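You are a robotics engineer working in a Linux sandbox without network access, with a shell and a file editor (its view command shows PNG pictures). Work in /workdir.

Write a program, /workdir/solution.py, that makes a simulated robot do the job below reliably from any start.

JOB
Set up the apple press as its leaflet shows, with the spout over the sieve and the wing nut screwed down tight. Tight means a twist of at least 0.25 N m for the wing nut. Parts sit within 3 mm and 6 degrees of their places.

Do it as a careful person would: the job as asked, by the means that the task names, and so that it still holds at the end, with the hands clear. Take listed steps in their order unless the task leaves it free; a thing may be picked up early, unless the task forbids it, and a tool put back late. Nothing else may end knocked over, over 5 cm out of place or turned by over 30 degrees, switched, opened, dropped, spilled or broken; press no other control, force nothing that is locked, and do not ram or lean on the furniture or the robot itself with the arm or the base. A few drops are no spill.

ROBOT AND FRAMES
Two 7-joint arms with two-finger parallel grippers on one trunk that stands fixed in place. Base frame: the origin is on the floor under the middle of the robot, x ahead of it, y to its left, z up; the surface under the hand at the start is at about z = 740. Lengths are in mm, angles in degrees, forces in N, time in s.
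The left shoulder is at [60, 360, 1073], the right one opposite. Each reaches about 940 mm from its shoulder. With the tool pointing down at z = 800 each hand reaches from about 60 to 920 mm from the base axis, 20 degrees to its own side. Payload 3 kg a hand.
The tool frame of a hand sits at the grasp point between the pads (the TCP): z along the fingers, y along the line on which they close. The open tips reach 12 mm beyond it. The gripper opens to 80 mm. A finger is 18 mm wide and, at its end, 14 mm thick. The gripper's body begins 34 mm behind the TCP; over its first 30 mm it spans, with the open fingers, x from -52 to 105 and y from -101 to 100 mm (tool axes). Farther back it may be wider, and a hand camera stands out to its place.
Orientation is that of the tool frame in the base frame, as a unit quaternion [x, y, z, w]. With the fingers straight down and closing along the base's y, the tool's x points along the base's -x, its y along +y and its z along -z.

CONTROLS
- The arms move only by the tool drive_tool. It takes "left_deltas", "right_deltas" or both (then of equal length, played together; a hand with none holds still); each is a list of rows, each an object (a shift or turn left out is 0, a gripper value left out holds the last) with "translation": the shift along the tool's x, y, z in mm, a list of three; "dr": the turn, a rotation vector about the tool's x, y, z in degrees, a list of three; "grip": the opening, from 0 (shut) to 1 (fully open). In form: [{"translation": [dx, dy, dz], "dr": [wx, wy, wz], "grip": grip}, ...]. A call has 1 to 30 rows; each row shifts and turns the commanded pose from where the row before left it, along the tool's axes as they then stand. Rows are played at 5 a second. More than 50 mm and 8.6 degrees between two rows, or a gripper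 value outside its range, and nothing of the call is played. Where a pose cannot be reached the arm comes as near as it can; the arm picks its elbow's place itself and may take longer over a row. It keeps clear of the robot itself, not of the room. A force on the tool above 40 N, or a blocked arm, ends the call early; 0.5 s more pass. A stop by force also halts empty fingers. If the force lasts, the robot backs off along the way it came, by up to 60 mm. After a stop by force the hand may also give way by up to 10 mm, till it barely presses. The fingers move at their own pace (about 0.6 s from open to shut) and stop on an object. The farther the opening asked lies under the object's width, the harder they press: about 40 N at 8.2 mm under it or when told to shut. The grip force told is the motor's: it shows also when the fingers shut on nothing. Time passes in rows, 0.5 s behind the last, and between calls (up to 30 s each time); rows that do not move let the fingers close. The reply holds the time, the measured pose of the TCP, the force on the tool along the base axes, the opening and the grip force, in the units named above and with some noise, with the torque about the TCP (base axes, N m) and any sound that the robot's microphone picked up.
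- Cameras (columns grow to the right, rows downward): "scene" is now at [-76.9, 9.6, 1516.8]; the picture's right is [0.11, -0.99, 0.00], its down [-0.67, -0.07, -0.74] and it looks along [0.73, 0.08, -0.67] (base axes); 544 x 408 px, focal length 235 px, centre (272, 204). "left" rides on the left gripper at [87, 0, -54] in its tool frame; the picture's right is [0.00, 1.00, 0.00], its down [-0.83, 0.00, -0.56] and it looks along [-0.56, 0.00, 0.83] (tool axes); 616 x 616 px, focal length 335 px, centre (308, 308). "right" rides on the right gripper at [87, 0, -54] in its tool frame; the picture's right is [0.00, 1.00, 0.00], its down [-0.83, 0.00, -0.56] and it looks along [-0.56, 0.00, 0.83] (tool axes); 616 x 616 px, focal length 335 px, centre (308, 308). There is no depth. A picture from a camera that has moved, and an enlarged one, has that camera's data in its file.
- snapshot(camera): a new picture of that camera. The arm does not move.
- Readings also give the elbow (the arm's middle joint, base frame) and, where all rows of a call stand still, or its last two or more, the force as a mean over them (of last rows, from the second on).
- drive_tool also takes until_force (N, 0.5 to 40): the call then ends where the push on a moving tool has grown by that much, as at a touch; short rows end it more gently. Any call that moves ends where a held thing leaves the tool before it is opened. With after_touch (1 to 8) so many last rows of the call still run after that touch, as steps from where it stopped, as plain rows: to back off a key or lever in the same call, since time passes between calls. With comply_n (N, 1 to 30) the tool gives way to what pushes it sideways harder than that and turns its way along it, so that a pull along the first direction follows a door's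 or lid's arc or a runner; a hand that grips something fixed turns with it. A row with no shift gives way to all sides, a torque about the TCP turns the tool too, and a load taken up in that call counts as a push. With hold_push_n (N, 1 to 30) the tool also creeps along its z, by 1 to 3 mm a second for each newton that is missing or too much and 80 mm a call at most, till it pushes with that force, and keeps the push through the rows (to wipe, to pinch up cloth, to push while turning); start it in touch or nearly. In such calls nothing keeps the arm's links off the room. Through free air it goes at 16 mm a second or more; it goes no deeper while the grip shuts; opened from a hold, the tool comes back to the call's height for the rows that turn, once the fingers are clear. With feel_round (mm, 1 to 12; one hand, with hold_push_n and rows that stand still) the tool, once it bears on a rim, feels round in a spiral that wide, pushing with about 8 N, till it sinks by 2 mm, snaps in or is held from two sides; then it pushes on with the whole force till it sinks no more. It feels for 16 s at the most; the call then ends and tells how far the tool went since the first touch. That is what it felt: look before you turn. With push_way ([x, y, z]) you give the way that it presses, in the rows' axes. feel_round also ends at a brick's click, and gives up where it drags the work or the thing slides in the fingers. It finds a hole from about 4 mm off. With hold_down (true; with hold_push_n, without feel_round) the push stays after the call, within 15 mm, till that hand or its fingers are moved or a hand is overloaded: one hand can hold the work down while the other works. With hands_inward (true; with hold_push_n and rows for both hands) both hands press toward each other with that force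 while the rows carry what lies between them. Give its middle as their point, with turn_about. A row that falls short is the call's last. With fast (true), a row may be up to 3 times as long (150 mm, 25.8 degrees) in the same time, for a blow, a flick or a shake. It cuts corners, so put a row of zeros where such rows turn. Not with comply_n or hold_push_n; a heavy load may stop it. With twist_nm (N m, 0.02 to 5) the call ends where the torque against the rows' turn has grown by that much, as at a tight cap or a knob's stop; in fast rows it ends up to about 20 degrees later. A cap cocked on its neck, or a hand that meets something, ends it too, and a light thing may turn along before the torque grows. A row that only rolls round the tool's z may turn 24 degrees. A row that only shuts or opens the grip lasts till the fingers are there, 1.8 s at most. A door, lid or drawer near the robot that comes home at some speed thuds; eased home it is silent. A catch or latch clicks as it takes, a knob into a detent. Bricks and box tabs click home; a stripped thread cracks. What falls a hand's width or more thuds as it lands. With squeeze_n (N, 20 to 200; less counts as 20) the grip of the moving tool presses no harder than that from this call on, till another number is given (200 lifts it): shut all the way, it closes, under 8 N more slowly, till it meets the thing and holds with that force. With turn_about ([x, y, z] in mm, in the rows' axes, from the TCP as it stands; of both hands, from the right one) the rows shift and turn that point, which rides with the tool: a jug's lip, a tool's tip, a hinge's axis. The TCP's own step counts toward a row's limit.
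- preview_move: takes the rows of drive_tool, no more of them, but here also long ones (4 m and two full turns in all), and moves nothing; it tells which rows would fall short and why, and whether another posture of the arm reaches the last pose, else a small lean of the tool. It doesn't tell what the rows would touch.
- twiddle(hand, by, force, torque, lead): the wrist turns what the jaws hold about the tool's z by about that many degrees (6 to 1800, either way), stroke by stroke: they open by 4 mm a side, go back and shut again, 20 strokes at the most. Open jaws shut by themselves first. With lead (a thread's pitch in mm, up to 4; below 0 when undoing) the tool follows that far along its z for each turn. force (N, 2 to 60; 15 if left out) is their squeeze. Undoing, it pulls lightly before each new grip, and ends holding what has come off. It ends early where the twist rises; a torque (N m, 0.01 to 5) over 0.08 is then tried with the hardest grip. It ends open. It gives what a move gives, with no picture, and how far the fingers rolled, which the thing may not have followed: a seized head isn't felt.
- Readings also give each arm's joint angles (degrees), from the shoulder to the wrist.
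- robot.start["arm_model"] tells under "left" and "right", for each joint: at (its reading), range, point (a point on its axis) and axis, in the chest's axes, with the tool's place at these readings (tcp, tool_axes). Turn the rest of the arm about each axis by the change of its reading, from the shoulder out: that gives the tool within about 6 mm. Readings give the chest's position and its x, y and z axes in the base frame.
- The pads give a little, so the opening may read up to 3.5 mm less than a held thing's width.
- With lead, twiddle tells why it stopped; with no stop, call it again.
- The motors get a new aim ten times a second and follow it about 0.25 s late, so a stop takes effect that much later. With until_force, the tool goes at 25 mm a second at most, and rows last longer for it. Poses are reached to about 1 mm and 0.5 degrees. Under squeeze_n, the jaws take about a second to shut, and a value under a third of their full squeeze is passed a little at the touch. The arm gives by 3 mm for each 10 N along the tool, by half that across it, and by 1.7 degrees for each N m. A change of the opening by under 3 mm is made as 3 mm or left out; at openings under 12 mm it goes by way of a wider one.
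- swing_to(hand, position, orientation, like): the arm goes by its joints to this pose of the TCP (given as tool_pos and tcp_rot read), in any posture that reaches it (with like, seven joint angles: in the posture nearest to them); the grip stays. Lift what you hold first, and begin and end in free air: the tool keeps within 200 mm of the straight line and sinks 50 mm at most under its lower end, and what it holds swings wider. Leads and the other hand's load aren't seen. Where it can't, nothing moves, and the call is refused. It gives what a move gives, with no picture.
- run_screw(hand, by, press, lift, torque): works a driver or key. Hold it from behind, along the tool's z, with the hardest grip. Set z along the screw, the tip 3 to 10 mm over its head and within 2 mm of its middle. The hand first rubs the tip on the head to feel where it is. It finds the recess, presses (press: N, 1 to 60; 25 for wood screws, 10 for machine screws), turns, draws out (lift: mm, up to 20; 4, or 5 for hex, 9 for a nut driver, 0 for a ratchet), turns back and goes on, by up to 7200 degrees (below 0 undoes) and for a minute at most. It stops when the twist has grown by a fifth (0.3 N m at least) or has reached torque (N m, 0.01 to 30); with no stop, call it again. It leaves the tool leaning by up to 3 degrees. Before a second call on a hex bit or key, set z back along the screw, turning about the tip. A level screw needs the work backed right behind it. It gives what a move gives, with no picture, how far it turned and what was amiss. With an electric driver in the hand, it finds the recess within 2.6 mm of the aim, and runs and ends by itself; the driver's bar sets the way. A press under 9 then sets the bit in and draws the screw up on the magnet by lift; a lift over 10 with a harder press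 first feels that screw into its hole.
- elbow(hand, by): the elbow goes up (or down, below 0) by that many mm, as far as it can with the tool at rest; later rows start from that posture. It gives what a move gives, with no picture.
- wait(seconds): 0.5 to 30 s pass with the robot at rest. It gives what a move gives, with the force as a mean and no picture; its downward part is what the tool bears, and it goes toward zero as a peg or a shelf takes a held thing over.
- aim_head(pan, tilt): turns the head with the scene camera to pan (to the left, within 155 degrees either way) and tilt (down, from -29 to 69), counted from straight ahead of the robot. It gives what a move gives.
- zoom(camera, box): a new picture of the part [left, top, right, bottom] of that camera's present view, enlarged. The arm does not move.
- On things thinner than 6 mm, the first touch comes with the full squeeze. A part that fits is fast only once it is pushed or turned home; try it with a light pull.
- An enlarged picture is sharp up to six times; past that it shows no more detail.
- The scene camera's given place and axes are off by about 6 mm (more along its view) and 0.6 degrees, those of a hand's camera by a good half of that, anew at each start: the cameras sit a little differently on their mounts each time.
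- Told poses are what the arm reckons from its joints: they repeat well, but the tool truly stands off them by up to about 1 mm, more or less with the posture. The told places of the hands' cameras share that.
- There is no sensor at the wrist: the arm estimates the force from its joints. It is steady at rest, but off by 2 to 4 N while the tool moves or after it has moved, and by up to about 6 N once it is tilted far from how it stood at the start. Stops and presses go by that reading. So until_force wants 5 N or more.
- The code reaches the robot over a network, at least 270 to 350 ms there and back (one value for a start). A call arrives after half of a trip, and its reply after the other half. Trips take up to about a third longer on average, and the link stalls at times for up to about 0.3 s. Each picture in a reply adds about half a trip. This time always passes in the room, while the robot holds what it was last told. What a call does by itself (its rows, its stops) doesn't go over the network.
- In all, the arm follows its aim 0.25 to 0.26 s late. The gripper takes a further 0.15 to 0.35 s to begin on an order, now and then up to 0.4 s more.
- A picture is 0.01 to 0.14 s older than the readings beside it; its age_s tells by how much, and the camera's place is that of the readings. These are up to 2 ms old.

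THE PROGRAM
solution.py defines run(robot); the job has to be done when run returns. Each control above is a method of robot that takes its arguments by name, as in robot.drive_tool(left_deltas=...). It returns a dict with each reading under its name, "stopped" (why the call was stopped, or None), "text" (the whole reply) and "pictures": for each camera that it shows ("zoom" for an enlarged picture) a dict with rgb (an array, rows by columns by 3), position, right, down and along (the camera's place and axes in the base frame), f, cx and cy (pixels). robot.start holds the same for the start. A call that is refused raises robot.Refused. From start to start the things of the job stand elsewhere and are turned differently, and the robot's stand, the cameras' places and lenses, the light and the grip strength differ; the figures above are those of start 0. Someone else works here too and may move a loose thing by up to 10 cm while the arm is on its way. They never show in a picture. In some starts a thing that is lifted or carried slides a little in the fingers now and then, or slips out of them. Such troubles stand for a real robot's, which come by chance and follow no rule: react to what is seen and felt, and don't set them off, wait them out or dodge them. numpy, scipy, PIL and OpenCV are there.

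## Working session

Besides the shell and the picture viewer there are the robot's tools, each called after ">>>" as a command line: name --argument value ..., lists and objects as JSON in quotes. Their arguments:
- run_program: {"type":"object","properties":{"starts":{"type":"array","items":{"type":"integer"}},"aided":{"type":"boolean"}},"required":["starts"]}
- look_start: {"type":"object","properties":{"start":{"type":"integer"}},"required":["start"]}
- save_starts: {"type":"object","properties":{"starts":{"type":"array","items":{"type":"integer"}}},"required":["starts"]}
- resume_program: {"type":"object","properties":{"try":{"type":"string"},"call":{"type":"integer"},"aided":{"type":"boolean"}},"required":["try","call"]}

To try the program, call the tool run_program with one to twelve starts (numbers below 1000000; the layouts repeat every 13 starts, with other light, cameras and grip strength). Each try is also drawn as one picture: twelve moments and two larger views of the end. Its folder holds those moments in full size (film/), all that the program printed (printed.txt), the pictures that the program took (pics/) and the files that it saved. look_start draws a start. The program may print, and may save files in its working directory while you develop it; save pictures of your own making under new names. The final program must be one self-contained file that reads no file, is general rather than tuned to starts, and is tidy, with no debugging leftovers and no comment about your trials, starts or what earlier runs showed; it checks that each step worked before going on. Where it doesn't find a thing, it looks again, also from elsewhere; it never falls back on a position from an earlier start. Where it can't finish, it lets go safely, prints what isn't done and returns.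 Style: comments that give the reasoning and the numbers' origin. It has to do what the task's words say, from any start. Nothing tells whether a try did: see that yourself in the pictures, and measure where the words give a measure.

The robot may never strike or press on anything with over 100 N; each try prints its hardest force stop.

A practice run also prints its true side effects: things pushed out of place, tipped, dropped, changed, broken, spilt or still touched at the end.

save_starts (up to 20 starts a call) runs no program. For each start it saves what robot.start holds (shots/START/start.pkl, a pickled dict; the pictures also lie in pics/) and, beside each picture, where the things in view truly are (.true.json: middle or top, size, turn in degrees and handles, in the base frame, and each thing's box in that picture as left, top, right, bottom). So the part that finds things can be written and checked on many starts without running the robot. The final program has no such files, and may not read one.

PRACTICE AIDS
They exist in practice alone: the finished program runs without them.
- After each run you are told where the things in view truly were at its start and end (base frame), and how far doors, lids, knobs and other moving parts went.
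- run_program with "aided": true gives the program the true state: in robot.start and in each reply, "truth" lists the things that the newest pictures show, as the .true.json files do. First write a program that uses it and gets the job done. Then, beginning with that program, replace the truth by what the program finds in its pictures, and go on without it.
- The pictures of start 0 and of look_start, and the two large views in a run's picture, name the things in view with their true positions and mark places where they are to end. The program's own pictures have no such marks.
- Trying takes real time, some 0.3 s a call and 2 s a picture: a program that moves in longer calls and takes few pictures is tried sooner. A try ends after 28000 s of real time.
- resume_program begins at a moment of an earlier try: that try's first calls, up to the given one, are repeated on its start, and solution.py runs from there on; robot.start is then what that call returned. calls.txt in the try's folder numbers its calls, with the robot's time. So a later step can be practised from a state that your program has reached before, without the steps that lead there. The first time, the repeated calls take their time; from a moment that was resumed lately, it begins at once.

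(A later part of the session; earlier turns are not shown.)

```bash
cd /workdir; sed -n 283,572p src/g_job.py
```

```text
        spots = []
        while len(spots) < 4 and np.isfinite(cost.min()):
            spots.append(cells[cost.argmin()])
            cost[norm(cells - spots[-1]) < 90] = np.inf
        return spots

    @staticmethod
    def landings(kind, attitude, spots):
        """The poses in which a thing, held in this attitude and turned about the vertical, touches the table at the spots."""
        down = shift(*-apply(attitude, kind.shape.middle)[:2], -apply(attitude, kind.shape.skin)[:, 2].min()) @ attitude
        return [flat_pose(*spot, TABLE_Z, yaw) @ down for spot in spots for yaw in range(0, 360, 30)]

    def plan_detour(self, starts, ends):
        """The cheapest move to a spot on the table from which the part can be brought to one of the ends."""
        moves = []
        for first, second in itertools.product(self.arms, self.arms):
            before, after = (self.best_few([m for m in some if m.arm is arm]) for some, arm in ((starts, first), (ends, second)))
            if not before or not after:
                continue
            thing = before[0].thing
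            before, room = [m for m in before if m.thing is thing], self.room(thing)
            least = sum(m[0].cost + m[0].grasp.cost for m in (before, after))
            for pose in self.landings(thing.kind, thing.kind.rest, self.free_spots(thing, (first, second), False)):
                if moves and self.cheapest(moves).cost < least + 1.0:
                    break
                there = self.cheapest(self.joined(before, self.rate(first, thing, [m.grasp for m in before], [pose], LOOK_HEIGHT, room)))
                on = there and self.cheapest(self.joined(
                    self.rate(second, thing, [m.grasp for m in after], turns_of(thing.kind, pose), LOOK_HEIGHT, room), after))
                if on:
                    moves.append(there._replace(cost=there.cost + on.cost))
        return self.cheapest(moves)

    def plan_landing(self, start):
        """The move on from this start to a free spot.  What the hand can't turn upright it sets down tilted,
        so that it tips the rest of the way, or at least comes to lie better for the next try."""
        arm, thing, kind = start.arm, start.thing, start.thing.kind
        spots, room, now = self.free_spots(thing, [arm], True), self.room(thing), slant(kind, start.source)
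        if by_its_ends(thing, start.grasp):
            # It is set on the edge of its bottom, and the hand needs room to go on from there: see stand_up.
            poses = [T for T in self.landings(BAG, turn(-np.sign(start.grasp.pose[1, 2]) * BAG_TILT * EX), spots)
                     if room.air_on_way(shift(*-90 * T[:2, 2]) @ T @ start.grasp.pose, start.grasp, LOOK_HEIGHT)]
            return poses and self.cheapest(self.joined([start], self.rate(arm, thing, [start.grasp], poses, LOOK_HEIGHT, room)))
        attitudes = [kind.rest, start.source]
        if now > FALLEN:
            closing = unit((start.source @ start.grasp.pose)[:3, 1] * (1, 1, 0))
            attitudes += [turn(angle * closing) @ start.source for angle in span(130, 10)]
            attitudes += [turn((x, y, 0)) @ kind.rest for tilt in range(10, 51, 8) for x, y in arc(tilt)]
        for fall in (0, 30)[:1 + (kind is PLATE)] if spots else ():  # let go from higher up, the hand can lean further
            options = []
            for attitude in attitudes:
                tool = raised(self.landings(kind, attitude, spots[:1])[0], fall) @ start.grasp.pose
                if over_table(tool, hand_boxes(opening_for(start.grasp))).min() > 1:
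                    final = toppled(kind, attitude)
                    if slant(kind, final) < max(now - FALLEN, FALLEN):
                        options.append((slant(kind, final) / 5 + tilt_of(final @ inv(attitude)) / 10 + fall / 10, attitude))
            for cost, attitude in sorted(options, key=lambda option: option[0])[:10]:
                poses = raised(self.landings(kind, attitude, spots), fall)
                move = self.cheapest(self.joined([start], self.rate(arm, thing, [start.grasp], poses, LOOK_HEIGHT, room)))
                if move:
                    return move._replace(cost=move.cost + cost)
        return None

    def shoving_starts(self, arm, thing, way):
        """The best holds from which to move a thing this way without a grasp.  One that rests is dragged by its top;
        one that has fallen over would roll or jam under the fingers, and is pushed from behind."""
        if thing.fallen:
            points, centre = thing.points, thing.points.mean(0)
            behind = centre + way * (((points - centre) @ way).min() - 20)
            behind[2] = max(TABLE_Z + 3, points[:, 2].max() - 34)  # the gripper's body, 46 behind the tips, passes over it
            presses, poses = presses_at([behind], thing.pose), [thing.pose]
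        else:
            presses, poses = PRESSES.get(thing.kind.name), turns_of(thing.kind, thing.pose)
        return self.best_few(self.rate(arm, thing, presses, poses, LOOK_HEIGHT, self.room())) if presses else []

    def plan_drag(self, thing):
        """The cheapest straight drag or push after which a hand can take the thing."""
        moves, room, finished = [], self.room(thing), self.room(thing, finished=True)
        points, grasps = thing.points[::5], (ALL_GRASPS if thing.fallen else GRASPS)[thing.kind.name]
        for arm in self.arms if points[:, 2].min() < TABLE_Z + 4 else ():
            starts = None
            for angle in span(75, 25):
                way = apply(turn(angle * EZ), unit((arm.shoulder - thing.middle) * (1, 1, 0)))
                if starts is None or thing.fallen:
                    starts = self.shoving_starts(arm, thing, way)
                for length in (50, 100, 150) if starts else ():
                    air = np.array([room.tree.query(points + way * gone)[0].min() for gone in np.linspace(0, length, 11)])
                    if (air < np.minimum(8, air[0] + np.linspace(0, 0.2 * length, 11))).any():  # it must draw away from neighbours
                        continue
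                    poses = [shift(*way * length * part) for part in (0.33, 0.67, 1)]
                    move = next((m for m in starts if all(
                        self.cheapest(self.rate(arm, thing, [m.grasp], [T @ m.source], LOOK_HEIGHT, room)) for T in poses)), None)
                    if move:
                        goal = poses[-1] @ move.source
                        after = self.rate(arm, thing, grasps, turns_of(thing.kind, goal), LOOK_HEIGHT, finished)
                        after = min(20, *(m.cost + m.grasp.cost for m in after))
                        moves.append(move._replace(cost=move.cost + after + length / 100, goal=goal))
        return self.cheapest(moves)

    def plan_tipping(self, thing):
        """A board that lies aslant on its batten offers no hold.  A short drag on its top edge tips it the other way."""
        points = thing.points
        top = points[points[:, 2] > points[:, 2].max() - 2].mean(0)
        presses = [Grasp(inv(thing.pose) @ flat_pose(*top + 15 * EZ, yaw) @ DOWN, 0, 0, 0) for yaw in range(0, 360, 30)]
        move = self.cheapest(m for arm in self.arms for m in self.rate(arm, thing, presses, [thing.pose], LOOK_HEIGHT, self.room()))
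        pull = 22 * unit((top - points.mean(0)) * (1, 1, 0))  # past its balance, which is 13 away
        return move and move._replace(goal=shift(*pull) @ move.source)

    def handiest_starts(self, thing):
        table = GRASPS if lean_of(thing.kind, thing.pose) < 10 else ALL_GRASPS
        return [m for arm in self.arms for m in self.best_few(self.departures(arm, thing, table), 16)]

    def plan_turning(self, start):
        """The move on from this start that leaves a fallen thing lying as it does, but so that it can be righted."""
        arm, thing, room = start.arm, start.thing, self.room(start.thing)
        ends = [self.rate(arm, thing, [start.grasp], [pose], LOOK_HEIGHT, room)[0]
                for pose in self.landings(thing.kind, start.source, self.free_spots(thing, [arm], False)[:1])]
        for move in self.best_few(self.joined([start] * len(ends), ends), 12):
            moved = Thing(thing.kind, move.goal)
            with self.supposing([moved if t is thing else t for t in self.things]):
                if any(map(self.plan_landing, self.handiest_starts(moved))):
                    return move
        return None

    def plan_aside(self, thing):
        """The cheapest move of a thing to somewhere handier, by any means."""
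        starts = self.handiest_starts(thing)
        move = self.cheapest(map(self.plan_landing, starts))
        if not move and starts and thing.fallen:
            move = self.plan_turning(self.cheapest(starts))
        if not move and thing.kind is BOARD and 110 < tilt_of(thing.pose) < 165:
            move = self.plan_tipping(thing)
        return move or self.plan_drag(thing)

    def plan_clearing(self, thing):
        """A move that takes a neighbour out of the way to a thing."""
        for other in sorted(self.loose(), key=lambda t: norm(t.middle - thing.middle))[1:5]:
            with self.supposing([t for t in self.things if t is not other]):
                helps = self.plan_aside(thing)
            move = helps and self.plan_aside(other)
            if move:
                return move
        return None

    def plan_fetch(self):
        """An early move of a part that the hands could hardly get at past the press when its turn has come."""
        for thing in self.loose():
            last = max(k for k, step in enumerate(STEPS) if step.kind is thing.kind)
            with self.supposing([self.stand, thing] + self.press()[:last]):
                later = min(m.cost + m.grasp.cost for arm in self.arms for m in self.departures(arm, thing))
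                stuck = np.isinf(later) and not self.plan_drag(thing)
            move = self.plan_aside(thing) if later > 4 else None
            if move and (stuck or move.cost < later - 1):
                return move
            move = stuck and self.plan_clearing(thing)
            if move:
                return move
        return None

    def plan_step(self, step):
        """The next move toward this step, and whether it ends in the step's place."""
        things = [t for t in self.loose() if t.kind is step.kind]
        strays = sorted(filter(self.over_stand, self.loose()), key=lambda t: -t.points[:, 2].max())
        if len(strays) > 1 or strays and strays[0] not in things:
            return self.plan_aside(strays[0]), False
        fetch = not strays and step.kind is PAN and self.plan_fetch()
        if fetch:
            return fetch, False
        things, starts, ends, direct = strays or things, [], [], []
        # A nut that has landed on its hub is already the way up that the spindle wants.
        table = ALL_GRASPS if step.kind is NUT and tilt_of(things[0].pose) < FALLEN else GRASPS
        ready = [t for t in things if table is ALL_GRASPS or not t.fallen]
        for arm in self.arms:
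            arrivals = self.arrivals(arm, things[0], step, table[step.kind.name])
            ends += arrivals
            for thing in ready:
                departures = self.departures(arm, thing, table)
                starts += departures
                direct += self.joined(departures, arrivals)
        move = self.cheapest(direct)
        detour = self.plan_detour(starts, ends) if not move or move.cost > 4 else None
        if move and not (detour and detour.cost + 1 < move.cost):
            return move, True
        return detour or self.cheapest(map(self.plan_aside, things)) or self.cheapest(map(self.plan_clearing, things)), False

    def plan(self, step):
        """Like plan_step, but with free ways to the part and on to its goal."""
        for _ in range(12):
            move, final = self.plan_step(step)
            if not move:
                break
            arm, thing, grasp = move.arm, move.thing, move.grasp
            start, opening = move.source @ grasp.pose, opening_for(grasp)
            end = raised(move.goal @ grasp.pose, step.over - step.drop if final else 45)
            load, q7 = apply(inv(grasp.pose), thing.kind.shape.skin[::4]), arm.chain.postures(start[None])[0][0, 6]
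            if (find_route(arm, arm.pose, arm.reading("joint angles")[6], backed(start, grasp.back, self.lift_for(thing)),
                           max(opening, arm.opening), self.room())
                    and (not grasp.width or find_route(arm, raised(start, 30), q7, end, opening, self.room(thing), load))):
                return move, final
            self.mishaps[arm, id(grasp)] += 8
        if self.built and self.built[-1].kind is CAGE and any(map(self.over_stand, self.loose())):
            self.built.pop()  # what has sunk into the cage can be reached once the cage is off
        for arm in self.arms:
            arm.margin = 0.0  # the next plan may be tighter
        raise Trouble(f"no hand can get at a {step.kind.name}")


class Job(Planner):
    def __init__(self, robot):
        super().__init__(robot)
        self.move, self.tight = None, False
        self.checks = 0  # how often the bag that went in last may still be looked at and trued up

    def approach(self, move):
        """Looks at the thing from above its grasp, and goes on to 4 mm short of the grasp, which it returns."""
        arm, thing, grasp = move.arm, move.thing, move.grasp
        height = self.lift_for(thing)
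        self.travel(arm, backed(move.source @ grasp.pose, grasp.back, height), opening_for(grasp))
        pose, share = locate(thing.kind, move.source, [self.look(arm)], 6, 6, self.near(move.source, thing))
        if share < SEEN:
            raise Trouble(f"a {thing.kind.name} was not where it had been")
        thing.pose, tool = pose, pose @ grasp.pose
        last = [backed(tool, grasp.back), backed(tool, 4)] if grasp.back else [raised(tool, 4)]
        if arm.drive([backed(tool, grasp.back, height - 20), *last], until_force=TOUCH):
            raise Trouble(f"the fingers met something on their way to a {thing.kind.name}")
        return tool

    def close_on(self, move):
        arm, thing, grasp = move.arm, move.thing, move.grasp
        arm.drive([self.approach(move)], until_force=TOUCH)
        arm.drive([], opening=0, rest=1)
        arm.held, arm.grasp, arm.grip = thing, grasp, inv(arm.pose) @ thing.pose
        if arm.opening > grasp.width + 4 or not self.measure_grip(arm, True):
            self.let_go(arm, thing.pose, self.lift_for(thing))
            raise Trouble(f"the fingers did not close on a {thing.kind.name} as they should")

    def take(self, move):
        arm, thing = move.arm, move.thing
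        self.close_on(move)
        if arm.drive([raised(arm.pose, self.lift_for(thing) if self.over_stand(thing) else 30)], until_force=2 * TOUCH):
            raise Trouble(f"a {thing.kind.name} is stuck")

    def measure_grip(self, arm, closed_now=False):
        """Finds how the thing sits in the fingers, and tells whether it is seen there.  One picture says little
        about its distance, so the pose that was measured on the table counts until the picture plainly differs."""
        if not arm.holding:
            return False
        shape, shot = arm.held.kind.shape, self.shoot(arm)
        view, tool = self.view_of(arm, shot), shift(*arm.offset) @ shot.tool
        others = self.near(tool, arm.held)
        # Closing centres a thing and squares it to the pads; after that it can only slide and turn between them,
        # and sag if it is held by a thin wall.
        sag = 1.0 if arm.grasp.width < 10 else 0.1
        spread = (0.12, 0.7, 0.12, 0.5, 0.2, 0.7) if closed_now else (0.12, 0.1, 0.12, sag, 0.3, sag)
        pose, share = fit(shape, tool @ arm.grip, [view], spread, others, tool)
        if share < 0.8:
            angles, slides = grid(span(21, 3), span(4.5 * sag, 1.5)), grid(span(12, 1.5), [0], span(12, 1.5))
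            poses = [nudged(tool, np.r_[0, 0, 0, turned * tool[:3, 1] + sagged * unit(np.cross(tool[:3, 1], EZ))]) @ arm.grip
                     for turned, sagged in angles]
            slid = scan(shape, poses, slides @ tool[:3, :3].T, [view], 1.0, others,
                        0.002 * norm(angles)[:, None] + 0.004 * norm(slides))
            slid, better = fit(shape, slid, [view], (1, 0.3, 1, max(sag, 0.3), 2, max(sag, 0.3)), others, tool)
            better *= min(1.0, edge_count(shape, slid, [view], others) / max(edge_count(shape, pose, [view], others), 1) + 0.2)
            if better > share + 0.15:
                pose, share = slid, better
        if share > SEEN:
            arm.grip, arm.held.pose = inv(tool) @ pose, pose
        return share > SEEN

    def put(self, arm, goal, step):
        """Brings the held thing to the goal, down to where the hand can let it go."""
        thing, name = arm.held, step.kind.name
        passing = 5.0 if step.kind in (BAG, BOARD) else 0.0  # half rounds keep their notches further off the spindle's tip

        def tool_at(height, aside=0.0):
            return raised(goal @ shift(y=aside), height) @ inv(arm.grip)

        def check_grip():
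            if not self.measure_grip(arm):
                raise Trouble(f"a {name} is not seen in the fingers")
            held_as, end = arm.grasp._replace(pose=inv(arm.grip)), raised(goal, step.drop)
            if norm(difference(held_as.pose, arm.grasp.pose)) > 5 and not self.cheapest(
                    self.rate(arm, thing, [held_as], [end], step.over - step.drop, self.room(thing))):
                raise Trouble(f"a {name} has slid too far in the fingers")

        self.travel(arm, tool_at(step.over, passing))
        check_grip()
        if arm.drive([tool_at(step.over, passing), tool_at(step.entry, passing), tool_at(step.entry)], until_force=TOUCH):
            raise Trouble(f"a {name} met something on its way down")
        for miss in np.vstack([(0, 0), arc(1.0, count=4), arc(2.0, 22, 382, 8)]):
            check_grip()
```

```bash
cd /workdir; cat src/d_vision.py
```

```text
# ======================================================================================
# Vision: colours tell where to look, and a thing's edges, fitted to the picture, tell its pose.
# ======================================================================================
class View:
    """A picture, the camera's pose, and the camera's own hand: boxes in the frame in which the camera is at `mount`."""

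    def __init__(self, picture, pose, boxes=(), mount=SAME):
        self.pose, self.f = pose, picture["f"]
        self.centre = np.array([picture["cx"], picture["cy"]]) - 0.5  # pixel middles lie at half numbers
        # In logarithms, a contrast doesn't depend on the light; the 25 keeps the grain of dark places down.
        self.rgb = cv2.GaussianBlur(np.asarray(picture["rgb"], np.float32) + 25, (0, 0), 0.8)
        self.tone = np.log(self.rgb)
        self.inside = np.pad(np.ones(np.array(self.tone.shape[:2]) - 8, np.uint8), 4)
        self.hand, self.free = Shape(), self.inside.copy()  # free: the pixels that show no hand
        for box in boxes:
            self.hand.solid(rectangle(*box.T[0], *box.T[1]), *box.T[2], inv(mount))
            cv2.fillConvexPoly(self.free, cv2.convexHull(self.project(grid(*box.T), mount).round().astype(np.int32)), 0)
        green = self.tone[..., 1] - self.tone[..., [0, 2]].mean(2) > 0.05
        green &= self.tone[..., 1] - self.tone[..., 0] > 0.05
        relative = self.tone - np.median(self.tone[green] if green.any() else self.tone[0], axis=0)
        self.colours = np.dstack([relative[..., [0, 2]] - relative[..., [1]], relative.mean(2)])

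    @property
    def eye(self):
        return self.pose[:3, 3]

    def project(self, points, pose=None):
        local = apply(inv(self.pose if pose is None else pose), points)
        return local[..., :2] / np.maximum(local[..., 2:], 1.0) * self.f + self.centre

    def pixel_size(self, point):
        return max(apply(inv(self.pose), point)[2], 20.0) / self.f

    def sample(self, image, pixels):
        u, v = np.moveaxis(np.rint(pixels).astype(int), -1, 0)
        return image[np.clip(v, 0, image.shape[0] - 1), np.clip(u, 0, image.shape[1] - 1)]

    def sees(self, points):
        return self.sample(self.free, self.project(points)) > 0

    def shows(self, colour, points):
        values = self.sample(self.colours, self.project(points))
        return ((values > colour[0]) & (values < colour[1])).all(-1)


def outline(shape, T, view, others=()):
    """The edges of a shape at T that show in the view, with the things `others` in the way: their points,
    their normals in the picture, how plainly each shows, and which are drawn lines."""
    E = shape.edges
    points = apply(T, E[:, :3])
    along, face_a, face_b = (E[:, k:k + 3] @ T[:3, :3].T for k in (3, 6, 9))
    sight, rounding = view.eye - points, E[:, 12]
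    front_a, front_b = ((face * sight).sum(1) > rounding for face in (face_a, face_b))
    # A rounded edge shows where the line of sight grazes it, or, if it is narrow, between two visible faces.
    grazed = front_a ^ front_b
    outward = np.cross(along, sight)
    sine = np.minimum(rounding / np.maximum(norm(outward), 1e-9), 1.0)[:, None]
    outward, facing = unit(outward), unit(np.cross(outward, along))
    outward *= np.where((outward * (face_a + face_b)).sum(1) < 0, -1, 1)[:, None]
    points = points + rounding[:, None] * np.where(grazed[:, None], outward * np.sqrt(1 - sine ** 2) + facing * sine,
                                                   unit(face_a + face_b))
    shown = (grazed | front_a & (rounding < 3)) & (view.sample(view.inside, view.project(points)) > 0)
    for thing, pose in ((view.hand, view.pose), (shape, T), *others):
        shown[shown] = ~thing.hides(pose, points[shown], view.eye)
    points, drawn = points[shown], E[shown, 13] > 0
    tangent = view.project(points + along[shown] * 0.1) - view.project(points)
    foreshortening = norm(np.cross(along[shown], unit(sight[shown])))
    return points, unit(tangent[:, ::-1] * (1, -1)), np.where(grazed[shown] | drawn, 1.0, 0.4) * foreshortening, drawn


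def edge_count(shape, T, views, others=()):
    return sum(len(outline(shape, T, view, others)[0]) for view in views)


def nearest_edges(view, pixels, normals, drawn, reach):
    """Searches along each normal, reach pixels each way, for a step of colour (or a red line): its offset and strength."""
    offsets = span(reach.max() + 3, 0.5)
    profile = 0
    for aside in (-1.5, 0, 1.5):
        at = pixels + aside * normals[:, ::-1] * (1, -1) * ~drawn[:, None]
        at = (at[:, None] + normals[:, None] * offsets[:, None]).astype(np.float32)
        profile = profile + cv2.remap(view.rgb, at[..., 0], at[..., 1], cv2.INTER_LINEAR,
                                      borderMode=cv2.BORDER_REPLICATE) / 3
    profile = profile / profile.mean(1, keepdims=True)  # not logarithms: they would shift a blurred edge
    change = profile[:, 6:-4] - profile[:, 4:-6]
    grey = change.mean(2, keepdims=True)
    step = np.sqrt(grey[..., 0] ** 2 + 4 * ((change - grey) ** 2).sum(2))  # hue counts double: shadows have little
    red = profile[..., 0] - profile[..., 1]
    strength = np.where(drawn[:, None], np.maximum(2 * red[:, 5:-5] - red[:, :-10] - red[:, 10:], 0), step)
    offsets, middle = offsets[6:-6], strength[:, 1:-1]
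    near = np.abs(offsets) / reach[:, None]
    peaks = (middle >= strength[:, 2:]) & (middle > strength[:, :-2]) & (near <= 1)
    merit = peaks * np.sqrt(middle) * np.exp(-1.4 * near ** 2)
    best = merit.argmax(1)
    a, b, c = (strength[np.arange(len(best)), best + k] for k in range(3))
    return offsets[best] + 0.25 * (a - c) / np.minimum(a - 2 * b + c, -1e-6), b * (merit.max(1) > 0)


def adjust(scene, spread, windows):
    """Robust least squares on edges.  scene(x) lists (shape, pose, view, camera pose, things in the way); x starts
    at 0 and is expected within spread; windows are the shrinking distances (mm) within which edges are looked for.
    Returns x and the share of the edges in view that were found where the fit has them."""
    spread = np.array(spread, float)
    x, share = np.zeros(len(spread)), 0.0
    for window in windows:
        found, expected = {}, 0.0
        for k, (shape, T, view, camera, others) in enumerate(scene(x)):
            view.pose = camera
            points, normals, weights, drawn = outline(shape, T, view, others)
            if len(points) < 8:
                continue
            size, pixels = view.pixel_size(points.mean(0)), view.project(points)
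            # Where a thing has drawn lines, its other edges are lumpy cloth: four times less exact.
            loose = np.where(drawn | ~shape.edges[:, 13].any(), 1.0, 4.0)
            reach = np.maximum(2, np.maximum(window, 0.6 * loose) / size)
            offsets, strength = nearest_edges(view, pixels, normals, drawn, reach)
            real = strength > 0.03  # the grain stays under this
            found[k] = [v[real] for v in (apply(inv(T), points), pixels + normals * offsets[:, None],
                                          normals * (size / loose[:, None]), weights,
                                          np.full(len(points), max(0.5, 0.6 * size)))]
            expected += weights[real | (view.sample(view.rgb, pixels).min(1) < 265)].sum()  # glare swallows edges
        if not found:
            return x, 0.0

        def misfit(x):
            return np.concatenate([((view.project(apply(T, found[k][0]), camera) - found[k][1]) * found[k][2]).sum(1)
                                   for k, (_, T, view, camera, _) in enumerate(scene(x)) if k in found])

        weights, allowed = (np.concatenate([entry[k] for entry in found.values()]) for k in (3, 4))
        errors = misfit(x)
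        J = np.stack([(misfit(x + step) - errors) / 0.01 for step in 0.01 * np.eye(len(x))], 1)
        for _ in range(3):
            w = weights / 0.3 ** 2 / (1 + (errors / (0.25 * window)) ** 2)  # an edge is good to 0.3 mm
            step = np.linalg.solve(J.T @ (J * w[:, None]) + np.diag(spread ** -2), J.T @ (errors * w) + x / spread ** 2)
            x, errors = x - step, errors - J @ step
        share = weights[np.abs(errors) < allowed].sum() / (expected + 4)  # a few edges prove little
    return x, share


def fit(shape, T, views, spread, others=(), frame=None, windows=(2.5, 1.5, 1.0, 0.7)):
    """Refines a pose.  spread: how far it may be off, along and about the axes of `frame` (level, if left out)."""
    frame = shift(*T[:3, 3]) if frame is None else frame
    local = inv(frame) @ T

    def scene(x):
        return [(shape, frame @ nudged(SAME, x) @ local, view, view.pose, others) for view in views]

    x, share = adjust(scene, spread, windows)
    return scene(x)[0][1], share


def contrast_met(shape, poses, shifts, view, cell, others=(), most=200):
    """For each of the poses and each of its shifts: how much contrast up to `most` of the shape's edge points meet,
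    in the picture scaled to cell mm a pixel."""
    shifts = np.broadcast_to(shifts, (len(poses), *shifts.shape[-2:]))
    middles = view.project(apply(poses[0], shape.middle) + shifts[0])
    size = view.pixel_size(apply(poses[0], shape.middle) + shifts[0].mean(0))
    margin = (1.3 * shape.radius + 25) / size
    low, high = (np.clip(v, 0, view.tone.shape[1::-1]).astype(int) for v in (middles.min(0) - margin, middles.max(0) + margin))
    scores = np.zeros(shifts.shape[:2])
    if (high - low).min() < 24:
        return scores
    scale = min(1.0, size / cell)
    small = cv2.resize(view.tone[low[1]:high[1], low[0]:high[0]], None, fx=scale, fy=scale, interpolation=cv2.INTER_AREA)
    small = cv2.GaussianBlur(small, (0, 0), 0.6)
    down, right = np.gradient(small + (small - small.mean(2, keepdims=True)), axis=(0, 1))
    # Eight maps of the contrast across each direction, less that along it, and a ninth of red lines.
    maps = [norm(right * c + down * s) for c, s in arc(1.0, count=16)[:8].astype(np.float32)]
    maps = [np.maximum(maps[k] - maps[k - 4], 0) for k in range(8)]
    red = small[..., 0] - small[..., 1]
    maps.append(3 * np.maximum(red - cv2.GaussianBlur(red, (0, 0), 3), 0))
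    maps = np.stack([cv2.GaussianBlur(m / (m + 0.08), (0, 0), 0.8) for m in maps])
    maps[:, [0, -1]] = maps[:, :, [0, -1]] = 0
    for k, T in enumerate(poses):
        points, normals, weights, drawn = (v[::1 + len(v) // most] for v in outline(shape, T, view, others))
        layer = np.where(drawn, 8, np.rint(np.arctan2(normals[:, 1], normals[:, 0]) * 8 / np.pi).astype(int) % 8)
        pixels = (view.project(points + shifts[k][:, None]) - low + 0.5) * scale
        u, v = np.moveaxis(np.clip(pixels, 0, np.array(maps.shape[:0:-1]) - 1).astype(int), -1, 0)
        scores[k] = maps[layer, v, u] @ np.sqrt(weights) / (np.sqrt(weights).sum() + most / 20)
    return scores


def scan(shape, poses, shifts, views, cell, others=(), handicap=0.0):
    """Tries each of the poses with each of the shifts, and returns the one whose edges meet the most contrast."""
    scores = sum(contrast_met(shape, poses, shifts, view, cell, others) for view in views) - handicap
    i, j = np.unravel_index(scores.argmax(), scores.shape)
    return shift(*shifts[j]) @ poses[i]


def spun(kind, T, rotvecs):
    """The pose turned about the thing's middle by each of the rotation vectors.
    The pan turns about its hub: its rim then scores the same at every angle, and the spout decides."""
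    about = shift(*apply(T, kind.shape.middle * (0, 0, 1) if kind is PAN else kind.shape.middle))
    return [about @ turn(rotvec) @ inv(about) @ T for rotvec in rotvecs]


def locate(kind, T, views, within, turned, others=(), rise=0.05):
    """The pose of a thing that rests within so many mm and degrees of T, and the share of its edges found."""
    stages = [(max(1.0, within / 10), within, turned)]
    if stages[0][0] > 1.0 or kind is BAG:
        stages.append((0.5, 3.0, 7.0) if kind is BAG else (1.0, 4.0, 9.0))  # the seam's zigzag is fine
    for cell, within, turned in stages:
        poses = spun(kind, T, np.outer(span(min(turned, kind.period / 2), 3.0 * cell), EZ))
        steps = span(within, 1.5 * cell)
        T = scan(kind.shape, poses, grid(steps, steps, [0]), views[:1], cell, others)
    return fit(kind.shape, T, views, (3, 3, rise, 0.01, 0.01, 5 if kind.period else 0.01), others)


CELL = 4.0  # mm, of the maps of the table
AREA = np.arange(360, 1120, CELL), np.arange(-800, 800, CELL)  # what the two hands can reach of it, and a margin


def colour_map(colour, height, views):
    """For each cell of the level cut at this height: the share of the views in which it has that colour."""
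    cells = grid(*AREA, [TABLE_Z + height])
    seen = np.array([view.sees(cells) for view in views])
    share = (np.array([view.shows(colour, cells) for view in views]) & seen).sum(0) / np.maximum(seen.sum(0), 1)
    return share.reshape(len(AREA[0]), -1).astype(np.float32)


def table_map(views):
    """The cells of the table top: the convex hull of its large green patches."""
    green = ndimage.binary_opening(colour_map(TABLE_COLOUR, 0, views) > 0.6, np.ones((7, 7)))
    top = np.zeros(green.shape, np.uint8)
    if green.any():
        cv2.fillConvexPoly(top, cv2.convexHull(np.argwhere(green)[:, ::-1].astype(np.int32)), 1)
    return top > 0


def likely_places(kind, views, where, known, number):
    """Poses on the cells `where`, and off the known things, at which the kind's footprint fits a patch of its colour.
    The best come first."""
    patch = colour_map(kind.colour, kind.cut, views)
    rest = shift(*-apply(kind.rest, kind.shape.middle)[:2]) @ kind.rest
    skin = apply(rest, kind.shape.skin)
    half = int(norm(skin[:, :2]).max() / CELL) + 4
    angles = np.arange(0, kind.period, 15) if kind.period > 90 else [0]
    scores = []
    for angle in angles:
        inside, hull = np.zeros((2, 2 * half + 1, 2 * half + 1), np.uint8)
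        at = np.rint(apply(turn(angle * EZ), skin)[:, 1::-1] / CELL + half).astype(np.int32)
        inside[at[:, 1], at[:, 0]] = 1
        inside = cv2.morphologyEx(inside, cv2.MORPH_CLOSE, np.ones((3, 3), np.uint8))
        cv2.fillConvexPoly(hull, cv2.convexHull(at), 1)
        around = cv2.dilate(hull, np.ones((7, 7), np.uint8)) - hull
        scores.append(cv2.filter2D(patch, -1, (inside / inside.sum() - around / around.sum()).astype(np.float32)))
    best = np.max(scores, 0) * where
    peaks = np.argwhere((best == ndimage.maximum_filter(best, 9)) & (best > 0.1))
    poses = (flat_pose(AREA[0][i], AREA[1][j], TABLE_Z, angles[np.argmax([s[i, j] for s in scores])]) @ rest
             for i, j in sorted(peaks, key=lambda at: -best[tuple(at)]))
    return list(itertools.islice((T for T in poses if not overlaps(kind, T, known, 0.3)), number))


def best_views(kind, T, views, others):
    """The views that show much of a thing at T from near by, the best first."""
    def merit(view):
        return edge_count(kind.shape, T, [view], others) / norm(view.eye - T[:3, 3]) ** 0.5

    merits = [merit(view) for view in views]
    return [views[k] for k in np.argsort(merits)[::-1] if merits[k] > 0.5 * max(merits)]


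def colour_share(kind, T, views):
    """How much of a thing at T has its kind's colour."""
    points = apply(T, kind.shape.skin[::5] * 0.95 + kind.shape.middle * 0.05)
    return np.mean([view.shows(kind.colour, points)[view.sees(points)].mean() for view in views])


def detect(kind, views, where, known, number, together=3, rise=0.05):
    """Up to `number` poses of things of this kind that rest on the table and aren't among the known (shape, pose)."""
    found = []
    for T in likely_places(kind, views, where, known, number + 2):
        others = [(shape, pose) for shape, pose in known if norm(pose[:3, 3] - T[:3, 3]) < 300]
        good = best_views(kind, T, views, others)[:together]
        if good:
            T, share = locate(kind, T, good, 18, 180, others, rise)
            found.append((share * min(1.0, 2 * colour_share(kind, T, good)), T))
    poses = []
    for share, T in sorted(found, key=lambda entry: -entry[0]):
        if share > 0.42 and not overlaps(kind, T, known + [(kind.shape, pose) for pose in poses], 0.05):
            poses.append(T)
    return poses[:number]


def attitudes(kind, tilts):
    """A thing's turns, 22.5 degrees apart, that tilt it by these angles from the way it rests."""
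    round_ = kind.period < 90 or kind is PAN
    turns = []
    for tilt in tilts:
        count = max(1, round(16 * np.sin(np.radians(tilt))))
        for own in [0] if round_ else np.arange(count) * 360 / count:
            T = turn(tilt * EX) @ turn(own * EZ) @ kind.rest
            if lean_of(kind, righted(kind, T)) > tilt - 1:  # otherwise a smaller tilt looks the same
                turns += [turn(yaw * EZ) @ T for yaw in ([0] if round_ and count == 1 else np.arange(0, 360, 22.5))]
    return turns


def find_fallen(kind, views, spot, known, tilts):
    """A thing that has come to lie within 150 mm of the spot, on the table or on known things, tilted by about one
    of these angles.  Returns its pose and how well the views bear it out (0 to 1)."""
    shape, step, half = kind.shape, 8.0, 36
    heights = np.full((2 * half + 1,) * 2, TABLE_Z)
    for other, pose in known:
        points = apply(pose, other.skin[other.skin[:, 2] < 81])  # nothing stays on the spindle's tip
        at = np.clip(np.rint((points[:, :2] - spot[:2]) / step).astype(int) + half, 0, 2 * half)
        np.maximum.at(heights, tuple(at.T), points[:, 2])

    def coloured(points):
        return np.mean([view.shows(kind.colour, points) for view in views], 0)

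    # Only the 500 places that show its colour best are tried; the beaker has none, and gets the nearest.
    cells = grid(span(18, 1), span(18, 1)).astype(int) + half
    ground = np.c_[spot[:2] + (cells - half) * step, heights[tuple(cells.T)]]
    promise = coloured(ground[:, None] + grid(span(12, 12), span(12, 12), [8, 24])).mean(1) - norm(cells - half) / 100
    cells, ground = (v[np.argsort(-promise)[:500]] for v in (cells, ground))
    poses, shifts, colours = [], [], []
    for T in attitudes(kind, tilts):
        points = (shape.skin[::1 + len(shape.skin) // 240] - shape.middle) @ T[:3, :3].T
        under = cells[:, None] + np.rint(0.85 * points[:, :2] / step).astype(int)  # 0.85: room to slide into a gap
        middles = np.c_[ground[:, :2], (heights[under[..., 0], under[..., 1]] - points[:, 2]).max(1)]
        poses.append(shift(*middles[0] - apply(T, shape.middle)) @ T)
        shifts.append(middles - middles[0])
        colours.append(coloured(middles[:, None] + 0.85 * points[::10]).mean(1))
    if not poses:
        return None, 0.0
    shifts = np.array(shifts)
    scores = np.mean([contrast_met(shape, poses, shifts, view, 3.5, most=80) for view in views], 0) + 0.15 * np.array(colours)
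    turns = np.array(poses)[:, :3, :3]
    found = []
    for enough in (0.85, 0.8, 0.7, 0.65, 0.6, 0.6, 0.6, 0.6):
        i, j = np.unravel_index(scores.argmax(), scores.shape)
        found.append(settle(kind, shift(*shifts[i, j]) @ poses[i], views, known))
        alike = np.einsum("nij,ij->n", turns, turns[i]) > 1 + 2 * np.cos(np.radians(35))
        scores[np.ix_(alike, norm(ground - ground[j]) < 25)] = 0
        if max(merit for _, merit in found) > enough:
            break
    return max(found, key=lambda entry: entry[1])


def settle(kind, T, views, known):
    """Refines a pose that may be off by 12 mm and 12 degrees in every way.  Returns it, and how well it is borne out."""
    others = [(shape, pose) for shape, pose in known if norm(pose[:2, 3] - T[:2, 3]) < 220]
    for cell in (2.4, 1.2, 0.6)[:3 if kind is BAG else 2]:  # the seam's zigzag is fine
        poses = spun(kind, T, grid(*[span(4 * cell, 4 * cell)] * 3))
        T = scan(kind.shape, poses, grid(*[span(4 * cell, 1.33 * cell)] * 3), views, cell, others)
        if kind in (PAN, CAGE):  # where the spout or the slats are
            angles = span(kind.period / 2 if cell > 2 else 9, 2 * cell)
            T = scan(kind.shape, spun(kind, T, np.outer(angles, T[:3, 2])), np.zeros((1, 3)), views, cell, others)
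    T, share = fit(kind.shape, T, views, (4, 4, 4, 6, 6, 6), others, windows=(3.5, 2.5, 1.5, 1.0, 0.7))
    T = righted(kind, T)
    if lean_of(kind, T) < 6 and abs(apply(T, kind.shape.skin)[:, 2].min() - TABLE_Z) < 5:  # it rests on the table
        resting = T @ inv(kind.rest)
        T = fit(kind.shape, flat_pose(*resting[:2, 3], TABLE_Z, yaw_of(resting)) @ kind.rest, views, (2, 2, 0.05, 0.01, 0.01, 3), others)[0]
    # What is mostly hidden, or lies inside another thing, fits by chance.
    shown, whole = (edge_count(kind.shape, T, views, hiding) for hiding in (others, ()))
    if overlaps(kind, T, others, 0.15, -2) or apply(T, kind.shape.skin)[:, 2].min() < TABLE_Z - 5:
        return T, 0.0
    return T, share * min(1.0, 2 * shown / max(whole, 1))


def overlaps(kind, T, things, share, gap=2.0):
    points = apply(T, kind.shape.skin[::3])
    return any((shape.distance(pose, points) < gap).mean() > share for shape, pose in things if shape.solids)


def calibrate(shots, stand):
    """Where a hand camera truly sits, from its shots (view, tool pose) of the stand, which is roughly at `stand`.
    Returns the camera's pose in the tool's frame, the stand's pose and the share of edges found."""
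    def solution(x):
        return CAMERA @ nudged(SAME, x[:6]), nudged(stand, np.r_[x[6:9], 0, 0, x[9]])

    def scene(x):
        mount, T = solution(x)
        return [(STAND.shape, T, view, shift(*wobble) @ tool @ mount, ())
                for (view, tool), wobble in zip(shots, x[10:].reshape(-1, 3))]

    # The task's figures: the mount is off by some 4 mm and 0.4 degrees, and the arm errs a little in each posture.
    spread = [4, 4, 4, 0.5, 0.5, 0.5, 8, 8, 0.3, 2] + [0.3] * 3 * len(shots)
    x, share = adjust(scene, spread, (12, 9, 7, 5, 4, 3, 2, 1.5, 1, 0.7))
    return *solution(x), share


def find_leaflet(views):
    """The leaflet's pose, or None.  It faces the robot, so its foot is a line with white behind and green in front."""
    white, green = colour_map(LEAFLET_COLOUR, 0, views), colour_map(TABLE_COLOUR, 0, views)
    found = []
    for yaw in span(30, 2):
        behind, before = strips = np.zeros((2, 131, 131), np.float32)
        for strip, (x0, x1) in zip(strips, ((2, 24), (-24, -2))):
            corners = rectangle(x0, x1, -210, 210) @ turn(-yaw * EZ)[:2, :2]
            cv2.fillConvexPoly(strip, np.rint(corners[:, ::-1] / CELL + 65).astype(np.int32), 1)
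            strip /= strip.sum()
        score = sum(cv2.filter2D(colour, -1, weights, borderType=cv2.BORDER_CONSTANT)
                    for colour, weights in ((white, 2 * behind - before), (green, before - behind)))
        i, j = np.unravel_index(score.argmax(), score.shape)
        found.append((score[i, j], flat_pose(AREA[0][i], AREA[1][j], TABLE_Z, yaw) @ shift(96.5)))
    score, pose = max(found, key=lambda entry: entry[0])
    return pose if score > 1.8 else None  # a perfect foot scores 3


def clutter(views, top, known):
    """Points on whatever else stands on the table (the leaflet, fruit), and a fence along its far edges.

    A spot in the air is free if any view shows the green table behind it; it is taken if a view shows
    something there that is neither the table nor a known thing, and it stands on other such spots."""
    leaflet = [(LEAFLET_SHAPE, pose) for pose in [find_leaflet(views)] if pose is not None]
    xs, ys, zs = AREA[0][::3], AREA[1][::3], TABLE_Z + np.arange(36, 320, 12)
    spots = grid(xs, ys, zs)
    free, strange = np.zeros((2, len(spots)), bool)
    for view in views:
        unknown = view.free.copy()
        for shape, pose in known + leaflet:
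            pixels = view.project(apply(pose, shape.skin))
            if np.abs(pixels).max() < 3000:  # not behind the camera
                cv2.fillConvexPoly(unknown, cv2.convexHull(pixels.astype(np.int32)), 0)
        free |= view.shows(TABLE_COLOUR, spots) & view.sees(spots)
        strange |= view.sample(cv2.erode(unknown, np.ones((9, 9), np.uint8)), view.project(spots)) > 0
    free, strange = (v.reshape(len(xs), len(ys), -1) for v in (free, strange))
    top = top[::3, ::3]
    base = ndimage.binary_opening(strange[..., 0] & ~free[..., 0] & ndimage.binary_erosion(top, iterations=3))
    taken = np.logical_and.accumulate(~free, axis=2) & base[..., None]
    taken &= ~ndimage.binary_erosion(taken)
    # Beyond the table there may be walls, except toward the robot.
    fence = ndimage.binary_dilation(top, iterations=3) & ~ndimage.binary_dilation(top, iterations=2)
    fence &= np.arange(len(xs))[:, None] > np.argwhere(top)[:, 0].min() + 8
    taken[..., ::2] |= fence[..., None]
    return np.vstack([spots[taken.ravel()]] + [apply(pose, shape.skin) for shape, pose in leaflet])
```

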